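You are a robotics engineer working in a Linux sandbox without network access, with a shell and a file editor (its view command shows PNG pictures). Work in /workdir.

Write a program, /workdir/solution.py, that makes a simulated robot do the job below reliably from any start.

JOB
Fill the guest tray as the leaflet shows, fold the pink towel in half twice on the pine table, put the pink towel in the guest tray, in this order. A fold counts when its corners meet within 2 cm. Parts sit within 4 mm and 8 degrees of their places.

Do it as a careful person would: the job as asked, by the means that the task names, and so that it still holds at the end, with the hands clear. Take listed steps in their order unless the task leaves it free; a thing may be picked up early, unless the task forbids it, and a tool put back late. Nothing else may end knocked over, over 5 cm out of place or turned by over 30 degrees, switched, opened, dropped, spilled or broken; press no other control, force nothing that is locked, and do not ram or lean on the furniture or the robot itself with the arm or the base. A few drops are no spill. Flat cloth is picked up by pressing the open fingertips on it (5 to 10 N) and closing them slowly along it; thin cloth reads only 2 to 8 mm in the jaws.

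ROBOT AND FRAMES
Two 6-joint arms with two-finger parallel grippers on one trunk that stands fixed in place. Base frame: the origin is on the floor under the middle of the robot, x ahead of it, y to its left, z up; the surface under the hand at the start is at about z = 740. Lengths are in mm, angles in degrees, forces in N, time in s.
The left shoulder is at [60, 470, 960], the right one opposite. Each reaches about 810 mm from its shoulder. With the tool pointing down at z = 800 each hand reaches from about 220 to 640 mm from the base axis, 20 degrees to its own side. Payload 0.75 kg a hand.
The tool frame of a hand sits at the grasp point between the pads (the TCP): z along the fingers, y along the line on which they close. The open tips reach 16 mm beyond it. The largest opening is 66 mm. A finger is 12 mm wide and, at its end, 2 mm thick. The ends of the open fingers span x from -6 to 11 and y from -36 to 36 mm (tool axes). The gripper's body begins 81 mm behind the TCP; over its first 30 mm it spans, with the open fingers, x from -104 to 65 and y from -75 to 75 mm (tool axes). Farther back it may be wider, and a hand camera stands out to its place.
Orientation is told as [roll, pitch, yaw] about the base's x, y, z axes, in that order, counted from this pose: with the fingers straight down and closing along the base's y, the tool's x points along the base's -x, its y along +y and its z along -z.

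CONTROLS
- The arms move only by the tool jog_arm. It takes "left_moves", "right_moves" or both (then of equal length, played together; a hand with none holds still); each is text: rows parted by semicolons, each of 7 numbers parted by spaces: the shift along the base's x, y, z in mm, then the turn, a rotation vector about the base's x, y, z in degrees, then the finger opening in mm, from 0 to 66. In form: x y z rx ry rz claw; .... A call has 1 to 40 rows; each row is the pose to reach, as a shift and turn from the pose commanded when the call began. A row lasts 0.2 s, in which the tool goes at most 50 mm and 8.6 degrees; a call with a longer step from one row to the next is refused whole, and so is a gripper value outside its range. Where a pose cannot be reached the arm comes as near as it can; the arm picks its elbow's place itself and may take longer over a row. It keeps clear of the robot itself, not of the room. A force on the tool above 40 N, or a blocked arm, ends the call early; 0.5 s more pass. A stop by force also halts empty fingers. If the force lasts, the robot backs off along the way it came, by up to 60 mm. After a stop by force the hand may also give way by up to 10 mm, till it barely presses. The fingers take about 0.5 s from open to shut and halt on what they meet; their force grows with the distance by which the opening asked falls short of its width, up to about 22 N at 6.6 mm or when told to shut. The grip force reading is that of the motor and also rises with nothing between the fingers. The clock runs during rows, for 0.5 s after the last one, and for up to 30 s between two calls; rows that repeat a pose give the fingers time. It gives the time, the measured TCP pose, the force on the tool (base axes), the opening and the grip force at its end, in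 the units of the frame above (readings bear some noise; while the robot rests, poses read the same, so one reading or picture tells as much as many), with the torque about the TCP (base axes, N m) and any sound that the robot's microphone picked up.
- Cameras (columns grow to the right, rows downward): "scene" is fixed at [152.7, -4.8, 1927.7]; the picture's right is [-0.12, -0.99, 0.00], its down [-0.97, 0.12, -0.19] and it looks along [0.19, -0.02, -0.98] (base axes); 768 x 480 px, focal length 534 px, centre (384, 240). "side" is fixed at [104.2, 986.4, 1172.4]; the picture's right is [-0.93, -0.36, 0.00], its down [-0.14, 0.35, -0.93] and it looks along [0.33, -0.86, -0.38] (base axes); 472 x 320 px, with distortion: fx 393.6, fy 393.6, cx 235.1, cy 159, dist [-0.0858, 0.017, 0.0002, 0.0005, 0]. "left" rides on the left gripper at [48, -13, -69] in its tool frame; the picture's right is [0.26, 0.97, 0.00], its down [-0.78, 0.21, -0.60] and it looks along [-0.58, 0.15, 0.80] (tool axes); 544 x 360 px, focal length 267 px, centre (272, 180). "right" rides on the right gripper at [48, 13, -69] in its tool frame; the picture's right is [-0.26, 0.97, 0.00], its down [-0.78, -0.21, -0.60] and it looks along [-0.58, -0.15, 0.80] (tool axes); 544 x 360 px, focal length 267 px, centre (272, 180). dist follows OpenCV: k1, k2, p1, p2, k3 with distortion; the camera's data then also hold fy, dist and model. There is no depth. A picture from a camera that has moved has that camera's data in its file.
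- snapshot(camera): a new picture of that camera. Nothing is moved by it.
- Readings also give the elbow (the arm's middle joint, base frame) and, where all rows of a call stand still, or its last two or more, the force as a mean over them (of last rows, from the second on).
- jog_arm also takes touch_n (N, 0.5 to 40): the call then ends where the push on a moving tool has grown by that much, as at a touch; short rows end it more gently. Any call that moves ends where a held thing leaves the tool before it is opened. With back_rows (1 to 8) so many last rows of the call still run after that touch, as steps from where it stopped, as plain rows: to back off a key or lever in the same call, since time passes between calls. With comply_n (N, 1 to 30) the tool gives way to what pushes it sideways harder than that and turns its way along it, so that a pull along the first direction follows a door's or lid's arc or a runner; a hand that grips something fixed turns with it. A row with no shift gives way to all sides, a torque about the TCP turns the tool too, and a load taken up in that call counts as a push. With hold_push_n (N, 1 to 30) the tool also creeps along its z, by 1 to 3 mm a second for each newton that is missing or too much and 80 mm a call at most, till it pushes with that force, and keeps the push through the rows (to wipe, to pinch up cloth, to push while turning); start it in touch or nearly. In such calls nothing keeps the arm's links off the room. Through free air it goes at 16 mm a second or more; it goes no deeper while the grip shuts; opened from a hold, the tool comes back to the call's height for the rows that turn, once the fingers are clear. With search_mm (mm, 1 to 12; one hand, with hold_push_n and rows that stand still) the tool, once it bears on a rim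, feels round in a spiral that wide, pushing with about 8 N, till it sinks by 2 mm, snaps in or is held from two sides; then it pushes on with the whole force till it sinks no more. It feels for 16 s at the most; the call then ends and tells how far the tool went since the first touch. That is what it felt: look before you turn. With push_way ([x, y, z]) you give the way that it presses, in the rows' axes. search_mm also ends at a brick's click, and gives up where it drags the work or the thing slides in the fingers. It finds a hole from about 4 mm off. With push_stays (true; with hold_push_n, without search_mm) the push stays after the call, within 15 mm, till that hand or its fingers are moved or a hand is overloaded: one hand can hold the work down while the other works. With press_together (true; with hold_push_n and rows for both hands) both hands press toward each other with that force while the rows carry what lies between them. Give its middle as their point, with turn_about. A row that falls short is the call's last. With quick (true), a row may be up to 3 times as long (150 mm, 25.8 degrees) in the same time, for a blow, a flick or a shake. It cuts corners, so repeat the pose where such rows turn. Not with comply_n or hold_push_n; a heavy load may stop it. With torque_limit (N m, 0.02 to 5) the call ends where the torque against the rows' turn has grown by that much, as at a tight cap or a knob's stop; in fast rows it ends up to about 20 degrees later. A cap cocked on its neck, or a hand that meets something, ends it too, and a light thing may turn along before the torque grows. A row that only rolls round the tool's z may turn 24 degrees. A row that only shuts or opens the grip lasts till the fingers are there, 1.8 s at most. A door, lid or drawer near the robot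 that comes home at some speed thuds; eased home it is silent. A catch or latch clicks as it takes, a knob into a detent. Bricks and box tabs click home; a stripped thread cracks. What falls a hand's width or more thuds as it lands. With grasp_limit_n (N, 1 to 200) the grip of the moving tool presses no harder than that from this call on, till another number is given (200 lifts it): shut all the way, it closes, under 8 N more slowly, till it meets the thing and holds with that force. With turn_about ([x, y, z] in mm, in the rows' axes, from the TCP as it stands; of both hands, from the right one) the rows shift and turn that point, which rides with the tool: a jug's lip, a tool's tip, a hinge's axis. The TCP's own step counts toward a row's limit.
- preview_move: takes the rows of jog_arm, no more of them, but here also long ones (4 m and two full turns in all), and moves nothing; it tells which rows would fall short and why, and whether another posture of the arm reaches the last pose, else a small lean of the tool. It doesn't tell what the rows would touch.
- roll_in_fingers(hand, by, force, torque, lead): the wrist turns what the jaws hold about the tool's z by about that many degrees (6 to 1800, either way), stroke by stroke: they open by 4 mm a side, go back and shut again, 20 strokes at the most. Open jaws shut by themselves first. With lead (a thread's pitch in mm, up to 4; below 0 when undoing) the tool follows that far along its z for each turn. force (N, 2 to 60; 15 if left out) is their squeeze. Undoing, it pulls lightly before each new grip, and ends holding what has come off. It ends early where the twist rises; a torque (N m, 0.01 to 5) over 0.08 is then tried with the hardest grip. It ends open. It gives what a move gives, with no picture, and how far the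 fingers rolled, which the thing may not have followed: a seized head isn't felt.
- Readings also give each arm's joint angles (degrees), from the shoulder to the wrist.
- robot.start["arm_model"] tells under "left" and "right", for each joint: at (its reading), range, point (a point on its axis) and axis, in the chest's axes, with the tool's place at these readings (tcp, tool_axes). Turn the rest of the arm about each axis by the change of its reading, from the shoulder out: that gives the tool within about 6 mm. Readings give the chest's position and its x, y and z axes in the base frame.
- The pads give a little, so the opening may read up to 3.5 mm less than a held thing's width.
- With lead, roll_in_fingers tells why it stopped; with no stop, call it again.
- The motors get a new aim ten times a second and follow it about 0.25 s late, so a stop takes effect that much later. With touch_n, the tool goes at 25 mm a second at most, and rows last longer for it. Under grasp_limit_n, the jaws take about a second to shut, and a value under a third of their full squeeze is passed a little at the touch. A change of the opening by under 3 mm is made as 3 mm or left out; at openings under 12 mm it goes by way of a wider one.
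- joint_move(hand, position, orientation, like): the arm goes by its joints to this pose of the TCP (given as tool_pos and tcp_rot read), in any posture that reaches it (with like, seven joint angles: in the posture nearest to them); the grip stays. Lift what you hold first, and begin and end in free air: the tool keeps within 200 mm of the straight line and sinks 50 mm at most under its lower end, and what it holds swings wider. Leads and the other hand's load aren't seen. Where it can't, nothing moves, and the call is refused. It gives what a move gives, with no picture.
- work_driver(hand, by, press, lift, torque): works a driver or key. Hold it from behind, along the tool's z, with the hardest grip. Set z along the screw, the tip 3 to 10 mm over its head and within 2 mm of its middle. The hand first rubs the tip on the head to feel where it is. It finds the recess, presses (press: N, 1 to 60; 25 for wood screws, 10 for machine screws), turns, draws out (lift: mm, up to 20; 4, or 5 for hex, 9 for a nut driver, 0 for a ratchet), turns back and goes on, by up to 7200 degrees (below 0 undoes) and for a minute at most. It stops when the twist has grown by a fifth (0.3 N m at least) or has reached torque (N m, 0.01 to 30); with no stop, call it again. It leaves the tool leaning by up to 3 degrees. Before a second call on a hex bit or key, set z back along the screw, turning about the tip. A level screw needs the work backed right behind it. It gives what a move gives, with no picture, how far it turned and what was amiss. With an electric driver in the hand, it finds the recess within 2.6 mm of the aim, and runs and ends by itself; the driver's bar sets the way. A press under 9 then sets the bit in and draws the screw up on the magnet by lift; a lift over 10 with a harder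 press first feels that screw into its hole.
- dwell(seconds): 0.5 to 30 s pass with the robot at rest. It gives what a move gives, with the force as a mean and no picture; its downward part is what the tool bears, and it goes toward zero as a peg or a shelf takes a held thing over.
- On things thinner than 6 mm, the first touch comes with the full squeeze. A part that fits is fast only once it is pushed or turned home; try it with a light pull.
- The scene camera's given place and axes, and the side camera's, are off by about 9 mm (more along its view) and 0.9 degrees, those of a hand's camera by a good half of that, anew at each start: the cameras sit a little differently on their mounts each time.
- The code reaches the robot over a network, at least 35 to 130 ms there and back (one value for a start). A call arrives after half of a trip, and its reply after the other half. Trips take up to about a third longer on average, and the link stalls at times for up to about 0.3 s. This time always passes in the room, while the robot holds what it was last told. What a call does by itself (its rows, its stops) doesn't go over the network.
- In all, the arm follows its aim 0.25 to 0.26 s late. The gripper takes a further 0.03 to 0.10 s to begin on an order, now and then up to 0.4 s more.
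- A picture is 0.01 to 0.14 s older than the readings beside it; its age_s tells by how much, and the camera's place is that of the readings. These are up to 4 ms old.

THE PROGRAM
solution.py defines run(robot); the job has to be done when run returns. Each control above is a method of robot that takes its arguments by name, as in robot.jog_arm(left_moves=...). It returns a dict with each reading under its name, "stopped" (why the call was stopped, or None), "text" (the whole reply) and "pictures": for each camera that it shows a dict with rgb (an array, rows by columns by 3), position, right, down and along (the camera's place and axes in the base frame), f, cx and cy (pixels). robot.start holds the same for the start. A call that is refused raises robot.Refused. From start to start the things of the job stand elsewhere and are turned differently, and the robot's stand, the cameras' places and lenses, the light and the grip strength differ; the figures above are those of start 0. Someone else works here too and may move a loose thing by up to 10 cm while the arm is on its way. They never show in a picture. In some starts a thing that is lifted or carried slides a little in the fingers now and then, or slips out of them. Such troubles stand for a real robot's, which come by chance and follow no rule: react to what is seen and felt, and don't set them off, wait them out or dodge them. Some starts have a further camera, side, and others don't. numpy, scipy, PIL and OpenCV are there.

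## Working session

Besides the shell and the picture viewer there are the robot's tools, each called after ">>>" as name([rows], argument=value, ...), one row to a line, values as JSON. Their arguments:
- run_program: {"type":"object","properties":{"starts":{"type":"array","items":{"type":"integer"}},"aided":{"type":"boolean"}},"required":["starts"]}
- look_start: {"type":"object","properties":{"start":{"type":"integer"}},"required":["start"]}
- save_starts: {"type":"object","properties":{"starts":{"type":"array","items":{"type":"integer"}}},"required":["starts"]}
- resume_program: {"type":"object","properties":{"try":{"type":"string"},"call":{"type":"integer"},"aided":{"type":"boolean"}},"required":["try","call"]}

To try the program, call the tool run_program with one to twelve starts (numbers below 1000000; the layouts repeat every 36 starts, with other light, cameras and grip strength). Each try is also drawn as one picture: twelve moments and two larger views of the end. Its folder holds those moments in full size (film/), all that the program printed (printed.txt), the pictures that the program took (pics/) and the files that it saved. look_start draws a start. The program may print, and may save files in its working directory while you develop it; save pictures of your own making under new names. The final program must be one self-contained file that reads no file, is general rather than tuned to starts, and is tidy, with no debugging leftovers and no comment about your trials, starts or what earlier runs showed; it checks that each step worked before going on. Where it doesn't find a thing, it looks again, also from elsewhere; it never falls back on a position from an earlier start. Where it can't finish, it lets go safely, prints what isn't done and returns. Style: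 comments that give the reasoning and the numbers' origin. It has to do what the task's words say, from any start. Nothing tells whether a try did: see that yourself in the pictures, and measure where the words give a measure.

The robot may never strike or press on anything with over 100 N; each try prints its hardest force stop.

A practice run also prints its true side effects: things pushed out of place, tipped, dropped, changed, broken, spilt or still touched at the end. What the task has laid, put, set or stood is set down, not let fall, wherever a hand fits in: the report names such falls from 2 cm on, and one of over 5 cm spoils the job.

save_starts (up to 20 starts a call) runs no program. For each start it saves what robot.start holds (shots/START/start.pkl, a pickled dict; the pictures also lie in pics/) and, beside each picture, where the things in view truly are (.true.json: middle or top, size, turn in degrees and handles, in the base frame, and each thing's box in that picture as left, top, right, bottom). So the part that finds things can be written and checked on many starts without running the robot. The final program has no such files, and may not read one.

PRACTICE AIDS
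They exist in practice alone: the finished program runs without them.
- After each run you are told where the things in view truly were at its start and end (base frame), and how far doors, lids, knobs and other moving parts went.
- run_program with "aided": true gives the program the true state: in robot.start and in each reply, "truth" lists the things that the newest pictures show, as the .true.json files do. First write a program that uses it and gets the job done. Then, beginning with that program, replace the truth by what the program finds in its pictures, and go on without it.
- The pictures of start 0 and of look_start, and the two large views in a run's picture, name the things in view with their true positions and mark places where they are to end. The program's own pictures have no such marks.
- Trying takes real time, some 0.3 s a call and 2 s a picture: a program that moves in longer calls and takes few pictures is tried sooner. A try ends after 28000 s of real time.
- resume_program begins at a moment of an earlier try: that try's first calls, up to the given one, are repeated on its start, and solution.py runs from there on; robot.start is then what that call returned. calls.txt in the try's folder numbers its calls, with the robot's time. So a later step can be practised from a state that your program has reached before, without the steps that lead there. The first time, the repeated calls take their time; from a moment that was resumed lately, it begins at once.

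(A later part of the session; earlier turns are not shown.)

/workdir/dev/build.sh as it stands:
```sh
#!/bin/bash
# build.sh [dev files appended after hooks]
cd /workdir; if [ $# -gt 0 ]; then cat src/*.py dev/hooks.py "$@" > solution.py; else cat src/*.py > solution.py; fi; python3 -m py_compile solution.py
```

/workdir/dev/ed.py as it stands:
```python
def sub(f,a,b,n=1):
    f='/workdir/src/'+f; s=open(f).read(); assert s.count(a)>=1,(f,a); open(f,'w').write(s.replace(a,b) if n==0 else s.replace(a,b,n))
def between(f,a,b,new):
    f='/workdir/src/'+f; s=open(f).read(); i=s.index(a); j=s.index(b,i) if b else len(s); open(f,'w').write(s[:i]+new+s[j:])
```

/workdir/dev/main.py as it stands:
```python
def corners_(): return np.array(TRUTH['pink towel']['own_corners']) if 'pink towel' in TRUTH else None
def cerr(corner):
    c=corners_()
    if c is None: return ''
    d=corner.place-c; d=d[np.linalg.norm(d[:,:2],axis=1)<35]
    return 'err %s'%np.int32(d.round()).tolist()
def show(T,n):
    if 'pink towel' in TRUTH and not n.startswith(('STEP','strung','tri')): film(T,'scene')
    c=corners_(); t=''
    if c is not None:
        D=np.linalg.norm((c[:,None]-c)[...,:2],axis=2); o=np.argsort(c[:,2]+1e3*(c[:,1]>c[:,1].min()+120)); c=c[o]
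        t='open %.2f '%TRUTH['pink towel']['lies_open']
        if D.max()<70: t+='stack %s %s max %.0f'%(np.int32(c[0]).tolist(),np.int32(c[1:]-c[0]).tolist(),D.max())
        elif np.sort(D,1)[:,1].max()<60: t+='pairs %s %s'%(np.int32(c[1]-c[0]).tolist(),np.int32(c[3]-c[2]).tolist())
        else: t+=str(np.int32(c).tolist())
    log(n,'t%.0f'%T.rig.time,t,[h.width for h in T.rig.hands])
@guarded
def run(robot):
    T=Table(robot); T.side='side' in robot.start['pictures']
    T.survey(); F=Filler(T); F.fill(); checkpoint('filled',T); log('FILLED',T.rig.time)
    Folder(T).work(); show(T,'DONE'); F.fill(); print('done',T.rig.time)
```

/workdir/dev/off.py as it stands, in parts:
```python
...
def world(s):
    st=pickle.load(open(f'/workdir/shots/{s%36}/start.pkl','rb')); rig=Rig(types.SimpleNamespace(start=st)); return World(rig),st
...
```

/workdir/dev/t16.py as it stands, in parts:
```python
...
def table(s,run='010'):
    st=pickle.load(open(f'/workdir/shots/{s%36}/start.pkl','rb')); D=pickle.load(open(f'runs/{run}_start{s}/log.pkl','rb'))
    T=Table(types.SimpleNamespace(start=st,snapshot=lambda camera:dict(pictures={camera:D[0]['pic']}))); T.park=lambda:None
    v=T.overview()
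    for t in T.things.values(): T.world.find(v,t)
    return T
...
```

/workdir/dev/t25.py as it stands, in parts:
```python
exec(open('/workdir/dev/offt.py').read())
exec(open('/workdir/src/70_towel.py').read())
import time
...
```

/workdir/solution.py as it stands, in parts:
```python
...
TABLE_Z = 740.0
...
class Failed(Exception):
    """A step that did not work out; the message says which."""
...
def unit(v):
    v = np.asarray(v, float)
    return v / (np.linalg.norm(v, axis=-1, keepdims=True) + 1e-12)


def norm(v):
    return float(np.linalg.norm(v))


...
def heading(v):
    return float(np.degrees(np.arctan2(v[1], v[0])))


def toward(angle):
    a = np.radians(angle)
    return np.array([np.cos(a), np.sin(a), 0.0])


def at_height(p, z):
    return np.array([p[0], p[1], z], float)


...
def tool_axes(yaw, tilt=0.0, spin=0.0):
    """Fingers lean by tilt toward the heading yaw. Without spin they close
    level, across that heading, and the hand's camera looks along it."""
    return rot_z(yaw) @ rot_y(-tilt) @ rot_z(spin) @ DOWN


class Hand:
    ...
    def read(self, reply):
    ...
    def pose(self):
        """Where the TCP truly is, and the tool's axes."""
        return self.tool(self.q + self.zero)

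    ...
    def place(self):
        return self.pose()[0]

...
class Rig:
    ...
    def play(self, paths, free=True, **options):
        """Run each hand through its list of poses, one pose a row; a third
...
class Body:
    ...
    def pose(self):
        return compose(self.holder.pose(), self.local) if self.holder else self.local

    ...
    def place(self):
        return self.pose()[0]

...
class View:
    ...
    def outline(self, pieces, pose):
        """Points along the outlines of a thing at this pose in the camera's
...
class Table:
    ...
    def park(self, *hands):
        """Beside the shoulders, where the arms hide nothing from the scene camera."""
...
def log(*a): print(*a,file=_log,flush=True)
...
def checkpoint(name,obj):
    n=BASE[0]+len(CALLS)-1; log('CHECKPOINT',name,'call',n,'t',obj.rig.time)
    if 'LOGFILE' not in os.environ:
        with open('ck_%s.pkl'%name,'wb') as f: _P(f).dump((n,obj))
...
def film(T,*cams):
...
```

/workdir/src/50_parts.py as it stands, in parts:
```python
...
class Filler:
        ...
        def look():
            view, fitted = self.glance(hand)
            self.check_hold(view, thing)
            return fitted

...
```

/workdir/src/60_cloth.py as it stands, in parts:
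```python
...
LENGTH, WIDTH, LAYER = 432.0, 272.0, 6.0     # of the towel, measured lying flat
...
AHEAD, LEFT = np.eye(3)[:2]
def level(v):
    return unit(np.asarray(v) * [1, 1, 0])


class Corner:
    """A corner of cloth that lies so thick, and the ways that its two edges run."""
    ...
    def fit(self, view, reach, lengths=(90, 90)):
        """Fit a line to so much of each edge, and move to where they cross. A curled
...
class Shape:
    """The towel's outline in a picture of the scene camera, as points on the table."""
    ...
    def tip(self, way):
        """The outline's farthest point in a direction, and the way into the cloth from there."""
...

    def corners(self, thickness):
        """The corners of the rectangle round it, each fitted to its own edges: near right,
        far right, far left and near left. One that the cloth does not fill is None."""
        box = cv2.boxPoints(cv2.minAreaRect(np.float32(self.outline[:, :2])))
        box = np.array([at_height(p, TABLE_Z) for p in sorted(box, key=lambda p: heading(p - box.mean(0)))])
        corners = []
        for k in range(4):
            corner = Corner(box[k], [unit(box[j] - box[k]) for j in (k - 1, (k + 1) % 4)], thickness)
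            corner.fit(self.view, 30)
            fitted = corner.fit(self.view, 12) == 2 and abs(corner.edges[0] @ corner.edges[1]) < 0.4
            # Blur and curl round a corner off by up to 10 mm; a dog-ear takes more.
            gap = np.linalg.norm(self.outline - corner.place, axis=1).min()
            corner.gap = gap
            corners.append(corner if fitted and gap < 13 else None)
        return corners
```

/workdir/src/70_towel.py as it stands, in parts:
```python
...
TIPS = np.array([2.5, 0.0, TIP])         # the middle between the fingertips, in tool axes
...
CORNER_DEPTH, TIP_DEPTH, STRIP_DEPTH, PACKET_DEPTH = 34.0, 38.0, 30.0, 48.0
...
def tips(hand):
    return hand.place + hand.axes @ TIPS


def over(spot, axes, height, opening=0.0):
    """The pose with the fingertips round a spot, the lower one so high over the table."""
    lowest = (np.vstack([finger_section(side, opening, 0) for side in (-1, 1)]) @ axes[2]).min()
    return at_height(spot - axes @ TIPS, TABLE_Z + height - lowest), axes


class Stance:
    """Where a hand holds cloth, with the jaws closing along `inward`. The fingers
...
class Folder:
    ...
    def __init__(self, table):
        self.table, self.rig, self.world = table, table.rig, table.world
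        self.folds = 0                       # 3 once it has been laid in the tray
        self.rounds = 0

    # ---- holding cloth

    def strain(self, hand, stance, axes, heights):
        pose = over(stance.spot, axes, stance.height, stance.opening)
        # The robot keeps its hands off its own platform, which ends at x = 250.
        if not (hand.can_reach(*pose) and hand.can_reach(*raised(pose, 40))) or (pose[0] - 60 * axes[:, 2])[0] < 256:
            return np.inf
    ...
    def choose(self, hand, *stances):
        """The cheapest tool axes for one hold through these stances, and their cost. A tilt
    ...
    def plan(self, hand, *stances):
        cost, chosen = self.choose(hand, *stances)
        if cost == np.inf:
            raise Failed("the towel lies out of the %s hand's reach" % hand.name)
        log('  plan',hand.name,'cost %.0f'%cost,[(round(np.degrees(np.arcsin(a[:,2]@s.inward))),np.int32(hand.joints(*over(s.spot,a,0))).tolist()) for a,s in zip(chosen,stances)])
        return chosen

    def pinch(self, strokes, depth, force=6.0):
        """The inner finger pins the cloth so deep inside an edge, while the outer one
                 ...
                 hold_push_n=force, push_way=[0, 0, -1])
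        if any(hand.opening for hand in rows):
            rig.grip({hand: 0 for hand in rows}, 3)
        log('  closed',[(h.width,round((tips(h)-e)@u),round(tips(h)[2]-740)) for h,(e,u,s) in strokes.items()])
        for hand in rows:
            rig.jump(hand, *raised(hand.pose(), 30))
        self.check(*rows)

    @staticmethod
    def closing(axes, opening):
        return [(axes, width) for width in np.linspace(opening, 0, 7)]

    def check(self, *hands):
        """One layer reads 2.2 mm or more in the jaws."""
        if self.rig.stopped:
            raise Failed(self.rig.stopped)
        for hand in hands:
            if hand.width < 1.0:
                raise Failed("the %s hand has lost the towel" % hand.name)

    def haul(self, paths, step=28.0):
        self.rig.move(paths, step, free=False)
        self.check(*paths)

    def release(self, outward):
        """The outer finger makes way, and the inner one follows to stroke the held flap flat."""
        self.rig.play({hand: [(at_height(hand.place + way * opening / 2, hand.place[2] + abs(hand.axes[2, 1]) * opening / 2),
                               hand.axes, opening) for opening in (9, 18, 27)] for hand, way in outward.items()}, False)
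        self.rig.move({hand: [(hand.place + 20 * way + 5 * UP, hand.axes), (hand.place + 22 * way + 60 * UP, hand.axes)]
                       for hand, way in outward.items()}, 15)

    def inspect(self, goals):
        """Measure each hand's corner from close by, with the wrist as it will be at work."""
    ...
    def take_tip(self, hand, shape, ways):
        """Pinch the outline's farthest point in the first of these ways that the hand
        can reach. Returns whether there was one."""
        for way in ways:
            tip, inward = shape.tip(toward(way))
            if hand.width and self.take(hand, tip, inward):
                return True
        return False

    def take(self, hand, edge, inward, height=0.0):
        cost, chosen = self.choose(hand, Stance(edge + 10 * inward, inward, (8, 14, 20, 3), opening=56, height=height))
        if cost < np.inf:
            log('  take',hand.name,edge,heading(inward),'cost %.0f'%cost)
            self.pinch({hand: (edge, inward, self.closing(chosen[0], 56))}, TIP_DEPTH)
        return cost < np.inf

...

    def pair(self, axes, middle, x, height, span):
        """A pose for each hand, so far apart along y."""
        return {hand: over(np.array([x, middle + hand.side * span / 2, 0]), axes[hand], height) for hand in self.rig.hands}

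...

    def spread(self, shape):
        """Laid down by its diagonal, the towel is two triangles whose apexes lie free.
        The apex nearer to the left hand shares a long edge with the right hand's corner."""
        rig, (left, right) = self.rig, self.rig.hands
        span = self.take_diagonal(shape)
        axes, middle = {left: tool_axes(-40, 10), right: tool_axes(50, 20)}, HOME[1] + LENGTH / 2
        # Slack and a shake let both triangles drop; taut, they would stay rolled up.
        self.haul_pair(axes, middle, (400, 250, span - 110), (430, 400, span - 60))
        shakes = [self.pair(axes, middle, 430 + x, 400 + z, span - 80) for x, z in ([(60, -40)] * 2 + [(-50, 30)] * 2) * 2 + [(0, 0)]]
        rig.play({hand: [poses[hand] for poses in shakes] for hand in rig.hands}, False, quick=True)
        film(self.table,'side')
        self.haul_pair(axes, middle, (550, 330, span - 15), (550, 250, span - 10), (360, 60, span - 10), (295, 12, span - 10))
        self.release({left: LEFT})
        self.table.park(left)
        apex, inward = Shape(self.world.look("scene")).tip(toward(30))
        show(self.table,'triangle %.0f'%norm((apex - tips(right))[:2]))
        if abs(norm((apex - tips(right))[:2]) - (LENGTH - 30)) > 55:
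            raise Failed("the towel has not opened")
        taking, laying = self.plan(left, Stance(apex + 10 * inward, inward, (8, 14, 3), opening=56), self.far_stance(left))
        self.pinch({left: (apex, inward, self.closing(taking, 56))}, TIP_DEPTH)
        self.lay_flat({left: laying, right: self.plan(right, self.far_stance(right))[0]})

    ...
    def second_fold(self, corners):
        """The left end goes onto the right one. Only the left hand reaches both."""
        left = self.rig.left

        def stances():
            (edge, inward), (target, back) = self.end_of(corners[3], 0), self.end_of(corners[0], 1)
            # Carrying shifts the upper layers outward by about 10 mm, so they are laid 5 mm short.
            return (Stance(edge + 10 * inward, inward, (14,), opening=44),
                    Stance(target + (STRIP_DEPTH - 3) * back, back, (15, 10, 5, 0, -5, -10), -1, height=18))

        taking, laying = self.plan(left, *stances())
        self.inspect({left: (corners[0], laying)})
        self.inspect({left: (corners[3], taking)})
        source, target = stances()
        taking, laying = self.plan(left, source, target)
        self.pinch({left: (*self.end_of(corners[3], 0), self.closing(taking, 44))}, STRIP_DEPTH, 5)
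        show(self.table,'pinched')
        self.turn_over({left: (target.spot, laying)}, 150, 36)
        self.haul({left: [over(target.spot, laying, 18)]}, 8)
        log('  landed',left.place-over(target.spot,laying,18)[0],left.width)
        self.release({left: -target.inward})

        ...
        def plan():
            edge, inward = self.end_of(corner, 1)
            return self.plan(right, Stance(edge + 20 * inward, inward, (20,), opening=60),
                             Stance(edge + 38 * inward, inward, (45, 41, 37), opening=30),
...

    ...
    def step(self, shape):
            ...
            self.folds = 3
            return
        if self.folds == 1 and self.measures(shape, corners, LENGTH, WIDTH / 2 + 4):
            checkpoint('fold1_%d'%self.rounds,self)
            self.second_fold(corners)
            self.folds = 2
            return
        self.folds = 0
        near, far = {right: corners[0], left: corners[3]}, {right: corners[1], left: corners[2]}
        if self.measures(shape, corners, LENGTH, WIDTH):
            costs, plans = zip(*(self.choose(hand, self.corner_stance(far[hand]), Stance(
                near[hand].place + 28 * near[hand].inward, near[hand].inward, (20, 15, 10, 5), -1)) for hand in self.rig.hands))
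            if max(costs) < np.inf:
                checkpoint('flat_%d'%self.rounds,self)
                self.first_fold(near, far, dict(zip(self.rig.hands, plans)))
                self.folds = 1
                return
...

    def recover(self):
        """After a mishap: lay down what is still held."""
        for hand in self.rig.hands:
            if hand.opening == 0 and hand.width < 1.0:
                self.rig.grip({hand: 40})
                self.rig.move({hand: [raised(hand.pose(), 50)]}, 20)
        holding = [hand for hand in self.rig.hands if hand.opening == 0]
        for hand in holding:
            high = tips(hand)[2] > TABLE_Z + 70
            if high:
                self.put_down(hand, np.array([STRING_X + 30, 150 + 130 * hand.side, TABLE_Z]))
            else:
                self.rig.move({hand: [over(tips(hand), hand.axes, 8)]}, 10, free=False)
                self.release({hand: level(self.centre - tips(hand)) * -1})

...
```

```bash
cd /workdir; cat > /tmp/e.py <<'EOF'
exec(open('/workdir/dev/ed.py').read())
f='70_towel.py'
sub(f,"""        self.rounds = 0

""","""        self.rounds = 0

    @property
    def home(self):
        \"\"\"Where the near right corner is to lie: within both hands' reach, and clear of the tray.\"\"\"
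        return np.array([308.0, max(-8, self.table.tray.corners()[:, 1].max() + 80), TABLE_Z])

""")
sub(f,"if hand.width and self.take(hand, tip, inward):","if self.take(hand, tip, inward):")
between(f,"    def pair(self","    def spread(self",'''    def pair(self, axes, x, height, span):
        """A pose for each hand, so far apart along y, over the towel's place."""
        middle = self.home[1] + LENGTH / 2
        return {hand: over(np.array([x, middle + hand.side * span / 2, 0]), axes[hand], height) for hand in self.rig.hands}

    def haul_pair(self, axes, *legs):
        poses = [self.pair(axes, *leg) for leg in legs]
        self.haul({hand: [pose[hand] for pose in poses] for hand in self.rig.hands})

    def lay_out(self, axes, *legs):
        """Let the towel hang by a long edge, stand its lower edge down at home, and
        draw it out away from the robot through these (distance, height)."""
        x, span = self.home[0], LENGTH - 42
        self.haul_pair(axes, (x + 90, 200, span - 25), (x + 60, 320, span - 20))
        film(self.table,'side')
        self.haul_pair(axes, (x + 10, 305, span), (x, 285, span), (x + 10, 240, span),
                       *((x + distance, height, span) for distance, height in legs))

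''')
between(f,"        axes, middle = {left:","    @staticmethod\n    def end_of",'''        axes = {left: tool_axes(-40, 10), right: tool_axes(50, 20)}
        # Slack and a shake let both triangles drop; taut, they would stay rolled up.
        self.haul_pair(axes, (400, 250, span - 110), (430, 400, span - 60))
        shakes = [self.pair(axes, 430 + x, 400 + z, span - 80) for x, z in ([(60, -40)] * 2 + [(-50, 30)] * 2) * 2 + [(0, 0)]]
        rig.play({hand: [poses[hand] for poses in shakes] for hand in rig.hands}, False, quick=True)
        film(self.table,'side')
        self.haul_pair(axes, (550, 330, span - 15), (550, 250, span - 10), (360, 60, span - 10), (295, 12, span - 10))
        self.release({left: LEFT})
        self.table.park(left)
        apex, inward = Shape(self.world.look("scene")).tip(toward(30))
        show(self.table,'triangle %.0f'%norm((apex - tips(right))[:2]))
        if abs(norm((apex - tips(right))[:2]) - (LENGTH - 30)) > 55:
            raise Failed("the towel has not opened")
        ends = {hand: Stance(self.home + [215, LENGTH / 2 + hand.side * (LENGTH / 2 - 21), 0], level([-1, -hand.side, 0]),
                             (6, 12, 0), height=25) for hand in rig.hands}
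        taking, laying = self.plan(left, Stance(apex + 10 * inward, inward, (8, 14, 3), opening=56), ends[left])
        self.pinch({left: (apex, inward, self.closing(taking, 56))}, TIP_DEPTH)
        self.lay_out({left: laying, right: self.plan(right, ends[right])[0]}, (190, 50), (215, 25))
        self.release({hand: -end.inward for hand, end in ends.items()})

    # ---- folding

    def home_corners(self):
        """The two near corners as they are meant to lie."""
        return {self.rig.right: Corner(self.home, [LEFT, AHEAD], LAYER),
                self.rig.left: Corner(self.home + LENGTH * LEFT, [AHEAD, -LEFT], LAYER)}

    @staticmethod
    def landing(hand, corner):
        """Where a hand lets go of a corner, so that it falls on this one. The held flap falls
        28 mm outward. In the second fold this layer is the inner one and gains 19 mm
        on the other, so it is laid a little short at both ends."""
        spot = corner.place + 28 * corner.inward - (8 if hand.side > 0 else -3) * LEFT
        return Stance(spot, corner.inward, (20, 15, 10, 5), height=12)

    def first_stances(self, hand, corner):
        return (Stance(corner.place + 20 * corner.inward, corner.inward, (6, 10, 14), opening=50),
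                self.landing(hand, self.home_corners()[hand]))

    def first_fold(self, held):
        """Pick the towel up by the corners of a long edge, lay half of it down, and bring
        those corners back onto the other two. That makes a strip along y."""
        rig = self.rig
        plans = {hand: self.plan(hand, *self.first_stances(hand, corner)) for hand, corner in held.items()}
        seen = {hand: corner.place for hand, corner in held.items()}
        self.inspect({hand: (corner, plans[hand][0]) for hand, corner in held.items()})
        self.pinch({hand: (corner.place, corner.inward, self.closing(plans[hand][0], 50)) for hand, corner in held.items()},
                   CORNER_DEPTH)
        axes = {hand: plans[hand][1] for hand in rig.hands}
        for _ in range(3):
            self.lay_out(axes, (150, 110))
            shape, lower = Shape(self.world.look("scene")), self.home_corners()
            ok=[shape.has(corner, 45) for corner in lower.values()]
            show(self.table,'half %s %s'%(ok,[(c.place,round(c.gap),cerr(c)) for c in lower.values()]))
            if all(ok) and self.long_edge(lower):
                break
        else:
            raise Failed("the towel does not hang flat")
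        for hand in rig.hands:    # the scene camera errs here as it did at the corners now held
            lower[hand].place = lower[hand].place + held[hand].place - seen[hand]
        # The hands stop short, where the lower corners still show, since those may have been dragged.
        self.haul({hand: [over(self.landing(hand, corner).spot + short * AHEAD, axes[hand], height)
                          for short, height in ((100, 98), (68, 70), (45, 35))] for hand, corner in lower.items()}, 20)
        for hand, corner in lower.items():
            was=corner.place
            n=corner.fit(self.world.look(hand.name), 16, (44, 80) if hand is rig.left else (80, 44))
            log('  hover',hand.name,n,corner.place-was,cerr(corner))
        self.haul({hand: [over(self.landing(hand, corner).spot, axes[hand], height) for height in (22, 12)]
                   for hand, corner in lower.items()}, 12)
        log('  landed',[h.place-over(self.landing(h,c).spot,axes[h],12)[0] for h,c in lower.items()])
        self.release({hand: -corner.inward for hand, corner in lower.items()})

    def turn_over(self, hand, goal):
        """Swing the held end of the strip through an arch, a little lower than half the strip is long."""
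        start, path = tips(hand), []
        for t in np.linspace(0, 1, 15)[1:]:
            done = (1 - np.cos(np.pi * t)) / 4 + t / 2
            path.append(over(start + done * (goal[0] + goal[1] @ TIPS - start), hand.between(hand.pose(), goal, done)[1],
                             150 * np.sin(np.pi * t) + 20 + 16 * t))
        self.rig.play({hand: path}, False)
        self.check(hand)

''')
sub(f,"self.turn_over({left: (target.spot, laying)}, 150, 36)","self.turn_over(left, over(target.spot, laying, 0))")
between(f,"        near, far = {right: corners[0]","    def recover",'''        near = {right: corners[0], left: corners[3]}
        if (shape.area > 0.7 * LENGTH * WIDTH and self.long_edge(near)
                and all(self.choose(hand, *self.first_stances(hand, corner))[0] < np.inf for hand, corner in near.items())):
            checkpoint('flat_%d'%self.rounds,self)
            self.first_fold(near)
            self.folds = 1
            return
        self.spread(shape)

''')
sub(f,"""    @staticmethod
    def measures(""","""    @staticmethod
    def long_edge(corners):
        one, other = corners.values()
        return bool(one and other) and abs(norm(one.place - other.place) - LENGTH) < 28

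    @staticmethod
    def measures(""")
f='60_cloth.py'
between(f,"    def corners(self, thickness)",None,'''    def has(self, corner, reach=30):
        """Fit a corner that is known to within `reach`, and tell whether the cloth fills it."""
        corner.fit(self.view, reach)
        fitted = corner.fit(self.view, 12) == 2 and abs(corner.edges[0] @ corner.edges[1]) < 0.4
        # Blur and curl round a corner off by up to 10 mm; a dog-ear takes more.
        corner.gap = np.linalg.norm(self.outline - corner.place, axis=1).min()
        return fitted and np.linalg.norm(self.outline - corner.place, axis=1).min() < 13

    def corners(self, thickness):
        """The corners of the rectangle round it, each fitted to its own edges: near right,
        far right, far left and near left. One that the cloth does not fill is None."""
        box = cv2.boxPoints(cv2.minAreaRect(np.float32(self.outline[:, :2])))
        box = np.array([at_height(p, TABLE_Z) for p in sorted(box, key=lambda p: heading(p - box.mean(0)))])
        corners = [Corner(box[k], [unit(box[j] - box[k]) for j in (k - 1, (k + 1) % 4)], thickness) for k in range(4)]
        return [corner if self.has(corner) else None for corner in corners]
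''')
EOF
python3 /tmp/e.py; grep -n "HOME\|far_stance\|lay_flat\|corner_stance" src/70_towel.py; dev/build.sh dev/main.py; python3 -m pyflakes solution.py 2>/dev/null | head -20; sed -n 1,400p src/50_parts.py
```

```text
# --------------------------------------------------------------------------
# Filling the tray
# --------------------------------------------------------------------------

# The leaflet's order. For each part: its width in the jaws, and the height at
# which the pads take it, so that the tips stay over the rim of its seat.
PARTS = {"soap dish": (56, 17.5), "guest soap": (40, 20), "tumbler": (56, 62),
         "guest shampoo": (30, 48), "guest lotion": (30, 48)}
OBLONG = ("soap dish", "guest soap")
PAD = np.array([2.5, 0.0, 10.0])         # the middle of the pads' ends, in tool axes
DISH_FLOOR, DISH_WALL = 4.0, 3.2
# Spreads, in tool axes, of a thing just gripped and of one that may have slid or swung.
GRIPPED, SLID = (1, 0.7, 0.7, 0.7, 1, 1.5), (6, 1, 8, 2, 12, 3)
NUDGED = (1.5, 1.5, 0, 0, 0, 0.5)        # in base axes, of a thing that may have been touched


class Grasp:
    """A way to take a thing: the tool's pose in the thing's frame."""

    def __init__(self, cost, point, axes, width, opening):
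        self.cost, self.point, self.width, self.opening = cost, np.array(point, float), width, opening
        self.local = (self.point - axes @ PAD, axes)

    def tool(self, pose):
        return compose(pose, self.local)


class Filler:
    """Brings the parts to their seats. Only the right hand reaches the tray,
    so the left one sets a part down between the arms for it."""

    def __init__(self, table):
        self.table, self.rig, self.world = table, table.rig, table.world
        self.gripped = 0.0                   # the opening at which the last thing was taken
        self.done = set()                    # the parts that have been seen in their seats

    def seat(self, thing):
        """The thing that this one sits in, its pose there, and the seat's depth."""
        if thing.name == "guest soap":
            dish = self.table.things["soap dish"]
            return dish, compose(dish.pose(), (DISH_FLOOR * UP, np.eye(3))), 20 - DISH_FLOOR
        tray = self.table.tray
        return tray, compose(tray.pose(), (np.array([*POCKETS[thing.name][0], POCKET_Z]), np.eye(3))), BOARD_Z - POCKET_Z

    def is_seated(self, thing):
        """Judged at its top, which is what the pictures show and which tells a lean too."""
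        if thing.name == "guest soap" and self.table.things["soap dish"].local is None:
            return False
        p, axes = relative(self.seat(thing)[1], thing.pose())
        off = p + thing.solid[:, 2].max() * (axes[:, 2] - UP)
        askew = abs(wrap(heading(axes[:, 0]), 180)) if thing.name in OBLONG else 0
        lean = np.degrees(np.arccos(min(1, axes[2, 2])))
        # A round thing has 1.5 mm of play in its pocket; on the rim, its top would be 8 mm off or more.
        # Once a part has passed, only a gross change counts, as the scene camera errs by 3 mm.
        slack = 2 if thing in self.done else 1
        return max(norm(off[:2]), abs(off[2])) < slack * (3.2 if thing.name in OBLONG else 5) and max(askew, lean) < slack * 6

    def grasps(self, thing, final):
        """The ways to take a thing. For the seat they must be neat; for a
        handover an oblong thing may be taken askew, and the dish by a wall."""
        width, height = PARTS[thing.name]
        turns, tilts = range(0, 360, 180 if thing.name in OBLONG else 15), range(-16, 25 if final else 49, 8)
        if thing.name == "guest soap" and norm(thing.place - self.seat(thing)[1][0]) < 15:
            height, tilts = 24.5, (0,)       # in the dish, only its top can be had
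        if not thing.upright:
            # The jaws close level across it, and the tool leans one way to take it and the other way to stand it up.
            up = heading(thing.pose()[1][2])
            for side, tilt, along, out, opening in itertools.product((-1, 1), range(10, 81, 10), (0, 15), (0, 4), (OPEN, width + 12)):
                axes = tool_axes(up + 90 + 90 * side, side * tilt)
                point = (height - along) * UP + out * thing.pose()[1][2]
                if not final:
                    yield Grasp(0.3 * abs(tilt - 45) + along + 3 * out + 0.3 * (OPEN - opening), point, axes, width, min(opening, OPEN))
            return
        ways = [(0, turn, [0, 0, height], width, min(OPEN, width + 26)) for turn in turns]
        if not final and thing.name == "guest soap" and len(tilts) > 1:
            ways = [(abs(askew), turn + askew, [0, 0, 14], width, OPEN) for turn in turns for askew in range(-30, 31, 10)]
        if not final and thing.name == "soap dish":
            for turn, askew, side in itertools.product(range(0, 360, 90), range(-30, 31, 15), (-1, 1)):
                wall = toward(turn + 90) * side * (np.array([42.5, 28, 0]) - DISH_WALL / 2)
                ways.append((40 + abs(askew), turn + askew, wall + 16 * UP, DISH_WALL, 28))
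        for (cost, turn, point, width, opening), tilt in itertools.product(ways, tilts):
            yield Grasp(cost + 0.5 * abs(tilt - 3), point, tool_axes(turn, tilt), width, opening)

    def strain(self, hand, pose, opening, heights):
        """The cost of a tool pose: a twisted wrist, a stretched arm and things
        close by all count. It is infinite where the pose cannot be had."""
        if not (hand.can_reach(*pose) and hand.can_reach(*raised(pose, 50))):
            return np.inf
        q, points = hand.joints(*pose), gripper_points(hand, opening)
        blocked = [self.table.clearance(points, pose, level) < 3 for level in heights]
        if blocked[0]:
            return np.inf
        return 0.08 * abs(q[5]) + 0.1 * abs(q[3]) + 1.5 * max(0, 55 - q[2]) + 15 * sum(blocked)

    def surroundings(self, thing, seated):
        """Height maps with wider and wider margins. At its seat the fingers
        go in beside the walls, for which the heights in PARTS allow."""
        without = [thing, self.table.tray, self.seat(thing)[0]] if seated else [thing]
        return [self.table.heights(without, margin) for margin in (4, 8, 16, 28)]

    def turns(self, thing, pose):
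        """The poses that are as good as this one."""
        return [(pose[0], pose[1] @ rot_z(turn)) for turn in range(0, 360, 180 if thing.name in OBLONG else 15)]

    def transfer(self, hand, thing, start, here, targets, there, final):
        """The cheapest way for a hand to take a thing from the pose `start`
        to one of the (cost, pose) targets: its cost, the grasp and the target."""
        best, onward = (np.inf, None, None), {}
        costs = [(grasp.cost + self.strain(hand, grasp.tool(start), grasp.opening, here), grasp)
                 for grasp in self.grasps(thing, final)]
        for cost, grasp in sorted(costs, key=lambda pair: pair[0]):
            if cost + min([np.inf] + [more for more, _ in targets]) >= best[0]:
                break
            # How a round thing is put down depends on the tool's lean alone.
            key = grasp if thing.name in OBLONG else round(grasp.local[1][2, 0], 2)
            if key not in onward:
                onward[key] = min(((more + self.strain(hand, grasp.tool(pose), grasp.width + 10, there), pose)
                                   for more, target in targets for pose in self.turns(thing, target)), key=lambda pair: pair[0])
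            if cost + onward[key][0] < best[0]:
                best = (cost + onward[key][0], grasp, onward[key][1])
        return best

    def plan(self, thing):
        """The next move for this thing: the hand, what it takes, its grasp, and
        where it sets that down, which is None for the seat."""
        left, right = self.rig.hands
        seat = self.seat(thing)[1]
        at_seat, around = self.surroundings(thing, True), self.surroundings(thing, False)
        here = at_seat if norm(thing.place - seat[0]) < 15 and thing.upright else around
        cost, grasp, _ = self.transfer(right, thing, thing.pose(), here, [(0, seat)], at_seat, True)
        if cost < 90:
            return right, thing, grasp, None
        plans = [(cost, right, grasp, None)]
        spots = [(place, rot_z(right.bearing(place) + turn)) for place in self.free_spots(thing, (left, right), 45)
                 for turn in ((-40, 0, 40) if thing.name in OBLONG else (0,))]
        spots = [(self.transfer(right, thing, spot, around, [(20, seat)], at_seat, True)[0], spot) for spot in spots]
        plans += [(cost, hand, grasp, spot) for hand in (left, right)
                  for cost, grasp, spot in [self.transfer(hand, thing, thing.pose(), here, spots, around, False)]]
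        cost, hand, grasp, spot = min(plans, key=lambda plan: plan[0])
        if cost < np.inf:
            return hand, thing, grasp, spot
        # Another part is in the way: the nearest one is moved to where there is room.
        loose = [other for other in map(self.table.things.get, PARTS)
                 if other is not thing and other.local is not None and not self.is_seated(other)]
        for other in sorted(loose, key=lambda other: norm(other.place - thing.place)):
            around = self.surroundings(other, False)
            for hand in (left, right):
                spots = [(0, (place, rot_z(other.yaw))) for place in self.free_spots(other, (hand,), 110, 0.1)]
                cost, grasp, spot = self.transfer(hand, other, other.pose(), around, spots, around, False)
                if cost < np.inf and norm(other.place - thing.place) < 220:
                    return hand, other, grasp, spot
        raise Failed("no way was found to take it to the tray")

    def free_spots(self, thing, hands, wanted, nearby=0.0):
        """Some places on the bare table that these hands reach, if possible with
        so much room. `nearby` is the cost of each millimetre from the thing."""
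        table = self.table
        room = CELL * ndimage.distance_transform_edt(table.top & (table.heights([thing], 0) == TABLE_Z))
        room -= np.linalg.norm(thing.solid[:, :2], axis=1).max()
        cost = np.where(room < 8, np.inf, 2 * np.maximum(wanted - room, 0))
        cost += nearby * np.linalg.norm(GROUND - thing.place, axis=-1)
        for hand in hands:
            # The upright tool reaches 570 mm, a leaning one 690.
            away = np.linalg.norm(GROUND[..., :2] - hand.shoulder[:2], axis=-1)
            cost += np.where((away > 690) | (away < 260), np.inf, np.maximum(away - 530, 0))
        spots = []
        while len(spots) < 5 and cost.min() < np.inf:
            spots.append(GROUND[np.unravel_index(cost.argmin(), cost.shape)])
            cost[np.linalg.norm(GROUND - spots[-1], axis=-1) < 40] = np.inf
        return spots

    def glance(self, hand, thing=None):
        """Look with this hand and fit all that stands about, but for `thing`."""
        view = self.world.look(hand.name)
        fitted = [other for other in self.table.things.values()
                  if other is not thing and other.local is not None and not other.holder
                  and self.world.fit(view, other, least=0.12 if other is self.table.tray else 0.35)]
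        return view, fitted

    def pick(self, hand, thing, grasp):
        """Close in on the thing, looking twice on the way, and lift it."""
        rig, world = self.rig, self.world
        planned = thing.pose()
        pose = grasp.tool(planned)
        over = thing.corners()[:, 2].max() - (pose[0] + pose[1] @ PAD)[2] + 16
        self.table.travel({hand: (pose[0] + (over + 10) * UP - 45 * pose[1][:, 2], pose[1], grasp.opening)})
        for height in (over, 0):
            view, _ = self.glance(hand, thing)
            if not self.table.follow(view, thing, thing.place):
                raise Failed("the %s is not where it was" % thing.name)
            if norm(thing.place - planned[0]) > 25 or thing.pose()[1][:, 2] @ planned[1][:, 2] < 0.9:
                raise Failed("the %s has been moved" % thing.name)
            if self.is_seated(thing):
                self.done.add(thing)
                raise Failed("the %s looks seated from close by, but not from afar" % thing.name)
            pose = grasp.tool(thing.pose())
            if height == 0:
                rig.settle(hand, raised(pose, over), max(1.5, (grasp.opening - grasp.width) / 5))
            rig.move({hand: [raised(pose, height)]}, 18)
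        rig.settle(hand, pose, 1.5, 2)
        rig.expect({hand: pose})
        # Gently up to the thing, then with the full force.
        rig.play({hand: [(*hand.pose(), opening) for opening in (*np.linspace(hand.opening, grasp.width - 2, 4)[1:], 0)]}, False)
        thing.handled = True
        if not max(1.5, grasp.width - 4.5) < hand.width < 1.3 * grasp.width + 3:
            world.loosen([thing], NUDGED)
            raise Failed("the fingers missed the %s" % thing.name)
        # The jaws have centred it between them and, unless they stay wide, squared it to them.
        p, axes = relative(hand.pose(), thing.pose())
        taken = p + axes @ grasp.point
        if thing.name in OBLONG and hand.width < grasp.width + 1.5:
            axes = rot_vec(wrap(heading(axes.T @ [0, 1, 0]), 90) * axes[:, 2]) @ axes
        thing.local, thing.holder = (taken * [1, 0, 1] - axes @ grasp.point, axes), hand
        world.doubt(thing, GRIPPED)
        self.gripped = hand.width
        rig.move({hand: [raised(hand.pose(), 15 if thing.upright else 40)]}, 8)
        self.check_hold(world.look(hand.name), thing)

    def check_hold(self, view, thing):
        """Make sure that the thing is still held, and fit it; a slide is allowed
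        for only if it does not fit as it was."""
        hand, world = thing.holder, self.world
        if self.rig.stopped or hand.width < max(1.5, self.gripped - 6):
            raise Failed("the %s has slipped" % thing.name)
        first, cov = thing.local, world.cov.copy()
        for spread in (None, SLID):
            if spread:
                world.doubt(thing, spread)
            if world.fit(view, thing, 0.7):
                log('   hold',hand.width,relative(first,thing.local)[0],turn_between(first[1],thing.local[1]))
                return
        # Reflections can spoil part of the outline, and a wall grip hides most of it.
        world.cov = cov
        world.fit(view, thing, 0.4)
        log('   hold unseen',hand.width)

    def carrying(self, thing, target):
        """The tool pose that brings the held thing to the target pose."""
        return compose(target, inverse(thing.local))

    def carry(self, hand, thing, goal):
        """Travel with a load in stages of 45 mm, feeling the grip after each: a
        bottle that has slid down to its cap would drag the tray along."""
        last = hand.pose()
        for corner in self.table.route(hand, goal, 13, self.table.heights(margin=16)) + [goal]:
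            stages = rows_needed(last, corner, 45, 40)
            for k in range(1, stages + 1):
                if norm(corner[0] - last[0]) + norm(turn_between(last[1], corner[1])) > 2:
                    self.rig.move({hand: [blend(last, corner, k / stages)]}, 24)
                if self.rig.stopped or hand.width < max(1.5, self.gripped - 6):
                    raise Failed("the %s has slipped" % thing.name)
            last = corner
        self.rig.expect({hand: goal})

    def let_go(self, hand, thing, opening, fall=0.0):
        """Open where the thing stands, rise clear of it, and see it stand."""
        thing.local, thing.holder, held = (thing.place - fall * UP, rot_z(thing.yaw)), None, hand.width
        for _ in range(4):
            self.rig.grip({hand: min(OPEN, held + opening)}, relax=not fall)
            if hand.width > held + 2.5:
                break
            # The tips have wedged in the seat and would lift it: try 3 mm higher.
            self.rig.grip({hand: 0})
            self.rig.move({hand: [raised(hand.pose(), 3)]})
        rise = thing.corners()[:, 2].max() - hand.place[2] + TIP
        self.rig.move({hand: [raised(hand.pose(), max(rise, 0) + 25)]}, 12)
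        z, spread = self.world.footing(thing.place)
        if z == TABLE_Z:
            thing.local = (at_height(thing.place, z), thing.local[1])
        self.world.doubt(thing, np.minimum(spread, (4, 4, 2, 2, 2, 4)))
        self.table.follow(self.glance(hand, thing)[0], thing, thing.place)

    def set_down(self, hand, thing, spot):
        self.carry(hand, thing, raised(self.carrying(thing, spot), 15))
        self.check_hold(self.glance(hand)[0], thing)
        self.rig.move({hand: [raised(self.carrying(thing, spot), height) for height in (6, -3)]}, 6, free=False)
        self.let_go(hand, thing, 24)

    def insert(self, hand, thing):
        """Steer the thing over its seat by the hand's camera, which shows both, and lower it in."""
        rig, world, tray = self.rig, self.world, self.table.tray
        _, seat, depth = self.seat(thing)
        heights = self.surroundings(thing, True)
        turn = np.argmin([self.strain(hand, self.carrying(thing, pose), hand.width + 10, heights) for pose in self.turns(thing, seat)])
        inside = [tray] + [other for other in map(self.table.things.get, PARTS) if other.local is not None and self.is_seated(other)]

        def over(height, aside=0):
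            p, axes = self.turns(thing, self.seat(thing)[1])[turn]
            return self.carrying(thing, (p + aside + height * UP, axes))

        def look():
            view, fitted = self.glance(hand)
            self.check_hold(view, thing)
            return fitted

        self.carry(hand, thing, over(max(depth + 14, 32)))
        if not set(inside) & set(look()):
            view = world.look("scene")
            if not any(world.fit(view, other) for other in inside):
                raise Failed("the tray is not where it was")
        for aside in [np.zeros(3)] * 3 + [1.6 * toward(angle) for angle in (180, 0, 60, 240, 120, 300)]:
            if not hand.can_reach(*over(0)) and norm(turn_between(over(0)[1], hand.axes)) > 4:
                break    # it has swung in the jaws
            rig.approach(hand, over(depth + 3, aside))
            look()
            if rig.settle(hand, over(depth + 3, aside), 0.9) > 1.6:
                continue
            log('   above',relative(self.seat(thing)[1],thing.pose())[0])
            # Fingers that open below the seat's rim wedge in it, so the thing may have to fall a few millimetres.
            tips = -(thing.local[1].T @ (thing.local[0] - TIP * UP))[2]
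            fall = max(0.0, depth + (5.5 if thing.name == "guest soap" else 2) - tips)
            # A first short way in tells whether it stands on the rim, before much force builds up.
            height = hand.place[2]
            rig.move({hand: [over(depth - 4, aside)]}, 2.5, free=False)
            log('   first',height-hand.place[2])
            if height - hand.place[2] > 4.2:
                rig.move({hand: [over(fall if fall > 2 else fall - 2.5, aside)]}, 3, free=fall > 2)
            world.loosen(inside, NUDGED)
            for other in inside[1:]:
                world.loosen([other], 0.2 * np.array(NUDGED))
            look()
            log('   down',relative(self.seat(thing)[1],thing.pose())[0],fall)
            off = thing.place - self.seat(thing)[1][0]
            if norm(off[:2]) < 3 and off[2] < fall + (2.3 if thing.name == "soap dish" else 3.3):
                self.let_go(hand, thing, 5 if thing.name == "guest soap" else 7, fall)
                log('   released',relative(self.seat(thing)[1],thing.pose())[0])
                return
        raise Failed("the %s does not go into its seat" % thing.name)

    def put_aside(self, hand, thing):
        """Stand a held thing on the bare table, right below it if there is room."""
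        if hand.width < self.gripped - 6:
            # Only a bottle's cap is that much narrower; its middle is 72 mm up.
            p, axes = thing.local
            thing.local = (p + axes[:, 2] * (axes[:, 2] @ (PAD - p) - 72), axes)
            self.gripped = hand.width
        heights = self.surroundings(thing, False)
        places = [at_height(thing.place, TABLE_Z)] + self.free_spots(thing, (hand,), 30, 0.5)
        spots = [(self.strain(hand, self.carrying(thing, pose), hand.width + 24, heights) + 0.5 * norm(place - thing.place), pose)
                 for place in places for pose in self.turns(thing, (place, rot_z(thing.yaw)))
                 if self.table.clearance(thing.solid, raised(pose, 1), heights[1]) > 0 and self.table.top[cells(place)]]
        self.set_down(hand, thing, min(spots, key=lambda spot: spot[0])[1])

    def recover(self):
        """After a mishap: put down what is still held, and open."""
        for thing in self.table.things.values():
            hand = thing.holder
            if hand and hand.width > 1.5 and not self.rig.stopped:
                try:
                    self.put_aside(hand, thing)
                except (Failed, ValueError) as failure:
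                    log('FAILED aside',failure)
            if thing.holder:
                z, spread = self.world.footing(thing.place)
                if hand.width > 1.5 and thing.upright and not self.rig.stopped:
                    self.rig.move({hand: [raised(hand.pose(), z - thing.place[2])]}, 6, free=False)
                thing.local, thing.holder = (at_height(thing.place, z), rot_z(thing.yaw)), None
                self.world.doubt(thing, spread)
        for hand in self.rig.hands:
            if hand.opening == 0:
                self.rig.grip({hand: min(OPEN, hand.width + 12)})

    def bring(self, thing):
        """Move a thing one step nearer to its seat."""
        if thing.local is None:
            raise Failed("it is not to be seen")
        hand, taken, grasp, spot = self.plan(thing)
        log('PLAN',taken.name,hand.name,'tilt %.0f'%np.degrees(np.arccos(-grasp.local[1][2,2])),'w',grasp.width,'spot',spot and spot[0],'' if taken.upright else 'LYING')
        self.pick(hand, taken, grasp)
        if spot:
            self.set_down(hand, taken, spot)
        else:
            self.insert(hand, thing)

    def fill(self):
        """Work on the first part that is not in its seat, until all are."""
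        parts, trouble, tries = list(map(self.table.things.get, PARTS)), "it keeps being moved", []
        while True:
            view = self.table.overview()
            seen = [thing for thing in self.table.things.values() if self.table.follow(view, thing)]
            loose = [thing for thing in parts if thing.local is None or not self.is_seated(thing)
                     or thing not in seen and thing not in self.done]
            self.done = set(parts) - set(loose)
            if not loose:
                return
            tries.append(loose[0])
            if tries.count(loose[0]) > 12:
                raise Failed("the %s is not in its place: %s" % (loose[0].name, trouble))
            try:
                self.bring(loose[0])
            except Failed as failure:
                trouble = str(failure)
                log('FAILED',trouble)
                self.recover()
```

>>> run_program(starts=[8,9,10,11,12,13], aided=true)

```text
start 8: the program ran to its end; ended at 1344 s after 708 calls; force stops 1, the hardest at 46 N; side effects: none; picture: runs/029_start8/film.png
truly, at the start (base frame, mm): soap dish middle [556.0, 274.0, 750.0], turned -5.0 degrees; guest soap middle [486.0, 82.0, 752.0], turned -83.0 degrees; tumbler middle [408.0, 173.0, 784.0], turned 67.0 degrees; guest lotion middle [572.0, 44.0, 780.0], turned 13.0 degrees; guest shampoo middle [663.0, 209.0, 780.0], turned 106.0 degrees; pink towel middle [423.0, -109.0, 762.0], its own corners [[310.0, -150.0, 743.0], [410.0, -184.0, 743.0], [566.0, -193.0, 743.0], [328.0, -137.0, 783.0]], 29% lying open; pine table top [565.0, -150.0, 740.0], turned -90.0 degrees; guest tray top [395.0, -388.0, 745.0], turned -90.0 degrees; guest tray middle [395.0, -435.0, 752.0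], turned -90.0 degrees
truly, at the end (base frame, mm): soap dish middle [316.0, -530.0, 755.0], turned -91.0 degrees; guest soap middle [315.0, -530.0, 761.0], turned 88.0 degrees; tumbler middle [486.0, -532.0, 789.0], turned -32.0 degrees; guest lotion middle [408.0, -509.0, 784.0], turned -9.0 degrees; guest shampoo middle [408.0, -551.0, 784.0], turned 6.0 degrees; pink towel middle [406.0, 217.0, 744.0], its own corners [[270.0, 11.0, 743.0], [538.0, -3.0, 743.0], [551.0, 423.0, 749.0], [332.0, 427.0, 743.0]], 96% lying open; pine table top [565.0, -150.0, 740.0], turned -90.0 degrees; guest tray top [395.0, -388.0, 745.0], turned -90.0 degrees
FAILED the towel is not folded: a corner of the towel is not where it was

start 9: the program ran to its end; ended at 987 s after 569 calls; force stops 0; side effects: none; picture: runs/029_start9/film.png
truly, at the start (base frame, mm): soap dish middle [343.0, 332.0, 750.0], turned 120.0 degrees; guest soap middle [460.0, 273.0, 752.0], turned 13.0 degrees; tumbler middle [580.0, 172.0, 784.0], turned 54.0 degrees; guest lotion middle [520.0, 100.0, 780.0], turned 3.0 degrees; guest shampoo middle [354.0, 156.0, 780.0], turned 180.0 degrees; pink towel middle [494.0, -70.0, 761.0], its own corners [[411.0, -148.0, 743.0], [507.0, -143.0, 747.0], [657.0, -103.0, 744.0], [426.0, -133.0, 801.0]], 27% lying open; pine table top [615.0, -100.0, 740.0], turned -90.0 degrees; guest tray top [445.0, -338.0, 745.0], turned -90.0 degrees
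truly, at the end (base frame, mm): soap dish middle [367.0, -482.0, 755.0], turned 90.0 degrees; guest soap middle [368.0, -481.0, 761.0], turned -90.0 degrees; tumbler middle [536.0, -481.0, 789.0], turned -70.0 degrees; guest lotion middle [457.0, -460.0, 784.0], turned 2.0 degrees; guest shampoo middle [458.0, -504.0, 784.0], turned 123.0 degrees; pink towel middle [455.0, -328.0, 759.0], its own corners [[359.0, -275.0, 767.0], [349.0, -284.0, 765.0], [344.0, -288.0, 754.0], [336.0, -282.0, 749.0]], 28% lying open; pine table top [615.0, -100.0, 740.0], turned -90.0 degrees; guest tray top [445.0, -338.0, 745.0], turned -90.0 degrees; guest tray middle [445.0, -385.0, 752.0], turned -90.0 degrees
done 987.1

start 10: the program ran to its end; ended at 1141 s after 638 calls; force stops 0; side effects: none; picture: runs/029_start10/film.png
truly, at the start (base frame, mm): soap dish middle [520.0, 258.0, 750.0], turned -17.0 degrees; guest soap middle [521.0, 474.0, 752.0], turned -128.0 degrees; tumbler middle [651.0, 465.0, 784.0], turned -172.0 degrees; guest lotion middle [362.0, 330.0, 780.0], turned 31.0 degrees; guest shampoo middle [613.0, 313.0, 780.0], turned -31.0 degrees; pink towel middle [408.0, 81.0, 761.0], its own corners [[297.0, 76.0, 743.0], [391.0, 5.0, 743.0], [535.0, -41.0, 745.0], [322.0, 79.0, 798.0]], 26% lying open; pine table top [565.0, 0.0, 740.0], turned -90.0 degrees; guest tray top [395.0, -238.0, 745.0], turned -90.0 degrees; guest tray middle [395.0, -285.0, 752.0], turned -90.0 degrees
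truly, at the end (base frame, mm): soap dish middle [317.0, -380.0, 755.0], turned -90.0 degrees; guest soap middle [316.0, -381.0, 761.0], turned 90.0 degrees; tumbler middle [486.0, -382.0, 789.0], turned 109.0 degrees; guest lotion middle [409.0, -360.0, 784.0], turned -20.0 degrees; guest shampoo middle [408.0, -401.0, 784.0], turned -134.0 degrees; pink towel middle [406.0, 208.0, 743.0], its own corners [[543.0, 419.0, 744.0], [302.0, 418.0, 743.0], [273.0, -8.0, 749.0], [545.0, -9.0, 743.0]], 97% lying open; pine table top [565.0, 0.0, 740.0], turned -90.0 degrees; guest tray top [395.0, -238.0, 745.0], turned -90.0 degrees; guest tray middle [395.0, -285.0, 752.0], turned -90.0 degrees
FAILED the towel is not folded: a corner of the towel is not where it was

start 11: the program ran to its end; ended at 1866 s after 912 calls; force stops 0; side effects: none; picture: runs/029_start11/film.png
truly, at the start (base frame, mm): soap dish middle [422.0, 241.0, 750.0], turned -94.0 degrees; guest soap middle [464.0, 489.0, 752.0], turned 149.0 degrees; tumbler middle [542.0, 189.0, 784.0], turned -94.0 degrees; guest lotion middle [351.0, 309.0, 780.0], turned 138.0 degrees; guest shampoo middle [559.0, 289.0, 780.0], turned 134.0 degrees; pink towel middle [459.0, -15.0, 762.0], its own corners [[350.0, -48.0, 743.0], [449.0, -90.0, 743.0], [609.0, -107.0, 743.0], [364.0, -36.0, 792.0]], 28% lying open; pine table top [565.0, -50.0, 740.0], turned -90.0 degrees; guest tray top [395.0, -288.0, 745.0], turned -90.0 degrees; guest tray middle [395.0, -335.0, 752.0], turned -90.0 degrees
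truly, at the end (base frame, mm): soap dish middle [316.0, -431.0, 755.0], turned 90.0 degrees; guest soap middle [315.0, -433.0, 761.0], turned -90.0 degrees; tumbler middle [485.0, -430.0, 789.0], turned 155.0 degrees; guest lotion middle [407.0, -411.0, 784.0], turned 108.0 degrees; guest shampoo middle [407.0, -452.0, 784.0], turned 32.0 degrees; pink towel middle [374.0, -277.0, 759.0], its own corners [[274.0, -221.0, 755.0], [269.0, -213.0, 748.0], [274.0, -214.0, 771.0], [264.0, -223.0, 766.0]], 27% lying open; pine table top [565.0, -50.0, 740.0], turned -90.0 degrees; guest tray top [395.0, -288.0, 745.0], turned -90.0 degrees; guest tray middle [395.0, -335.0, 752.0], turned -90.0 degrees
done 1866.0

start 12: the program ran to its end; ended at 2488 s after 1190 calls; force stops 1, the hardest at 40 N; side effects: none; picture: runs/029_start12/film.png
truly, at the start (base frame, mm): soap dish middle [312.0, 226.0, 750.0], turned 83.0 degrees; guest soap middle [443.0, 241.0, 752.0], turned 177.0 degrees; tumbler middle [329.0, 445.0, 784.0], turned 156.0 degrees; guest lotion middle [571.0, 270.0, 780.0], turned 135.0 degrees; guest shampoo middle [536.0, 478.0, 780.0], turned 159.0 degrees; pink towel middle [471.0, 81.0, 762.0], its own corners [[363.0, 92.0, 743.0], [439.0, 12.0, 743.0], [592.0, -51.0, 743.0], [380.0, 84.0, 805.0]], 26% lying open; pine table top [565.0, 0.0, 740.0], turned -90.0 degrees; guest tray top [395.0, -238.0, 745.0], turned -90.0 degrees; guest tray middle [395.0, -285.0, 752.0], turned -90.0 degrees
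truly, at the end (base frame, mm): soap dish middle [317.0, -380.0, 755.0], turned -90.0 degrees; guest soap middle [316.0, -381.0, 761.0], turned 90.0 degrees; tumbler middle [485.0, -381.0, 789.0], turned 62.0 degrees; guest lotion middle [407.0, -358.0, 784.0], turned 87.0 degrees; guest shampoo middle [407.0, -401.0, 784.0], turned 37.0 degrees; pink towel middle [379.0, 185.0, 750.0], its own corners [[289.0, -46.0, 772.0], [519.0, 54.0, 743.0], [341.0, 442.0, 749.0], [474.0, 250.0, 744.0]], 49% lying open; pine table top [565.0, 0.0, 740.0], turned -90.0 degrees; guest tray top [395.0, -236.0, 745.0], turned -90.0 degrees; guest tray middle [395.0, -283.0, 752.0], turned -90.0 degrees
FAILED the towel is not folded: the towel has not opened

start 13: the program ran to its end; ended at 1673 s after 852 calls; force stops 0; side effects: none; picture: runs/029_start13/film.png
truly, at the start (base frame, mm): soap dish middle [496.0, 295.0, 750.0], turned -6.0 degrees; guest soap middle [335.0, 220.0, 752.0], turned 118.0 degrees; tumbler middle [597.0, 95.0, 784.0], turned -128.0 degrees; guest lotion middle [583.0, 376.0, 780.0], turned -91.0 degrees; guest shampoo middle [587.0, 285.0, 780.0], turned -19.0 degrees; pink towel middle [518.0, 3.0, 760.0], its own corners [[410.0, -8.0, 743.0], [492.0, -64.0, 743.0], [647.0, -102.0, 743.0], [420.0, 3.0, 796.0]], 28% lying open; pine table top [615.0, -100.0, 740.0], turned -90.0 degrees; guest tray top [445.0, -338.0, 745.0], turned -90.0 degrees; guest tray middle [445.0, -385.0, 752.0], turned -90.0 degrees
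truly, at the end (base frame, mm): soap dish middle [366.0, -480.0, 755.0], turned 90.0 degrees; guest soap middle [366.0, -478.0, 761.0], turned -90.0 degrees; tumbler middle [535.0, -481.0, 789.0], turned 159.0 degrees; guest lotion middle [457.0, -460.0, 784.0], turned -144.0 degrees; guest shampoo middle [458.0, -502.0, 784.0], turned -127.0 degrees; pink towel middle [460.0, -324.0, 758.0], its own corners [[354.0, -269.0, 766.0], [349.0, -275.0, 763.0], [352.0, -273.0, 755.0], [356.0, -264.0, 748.0]], 26% lying open; pine table top [615.0, -100.0, 740.0], turned -90.0 degrees; guest tray top [445.0, -338.0, 745.0], turned -90.0 degrees; guest tray middle [445.0, -385.0, 752.0], turned -90.0 degrees
done 1672.9
```

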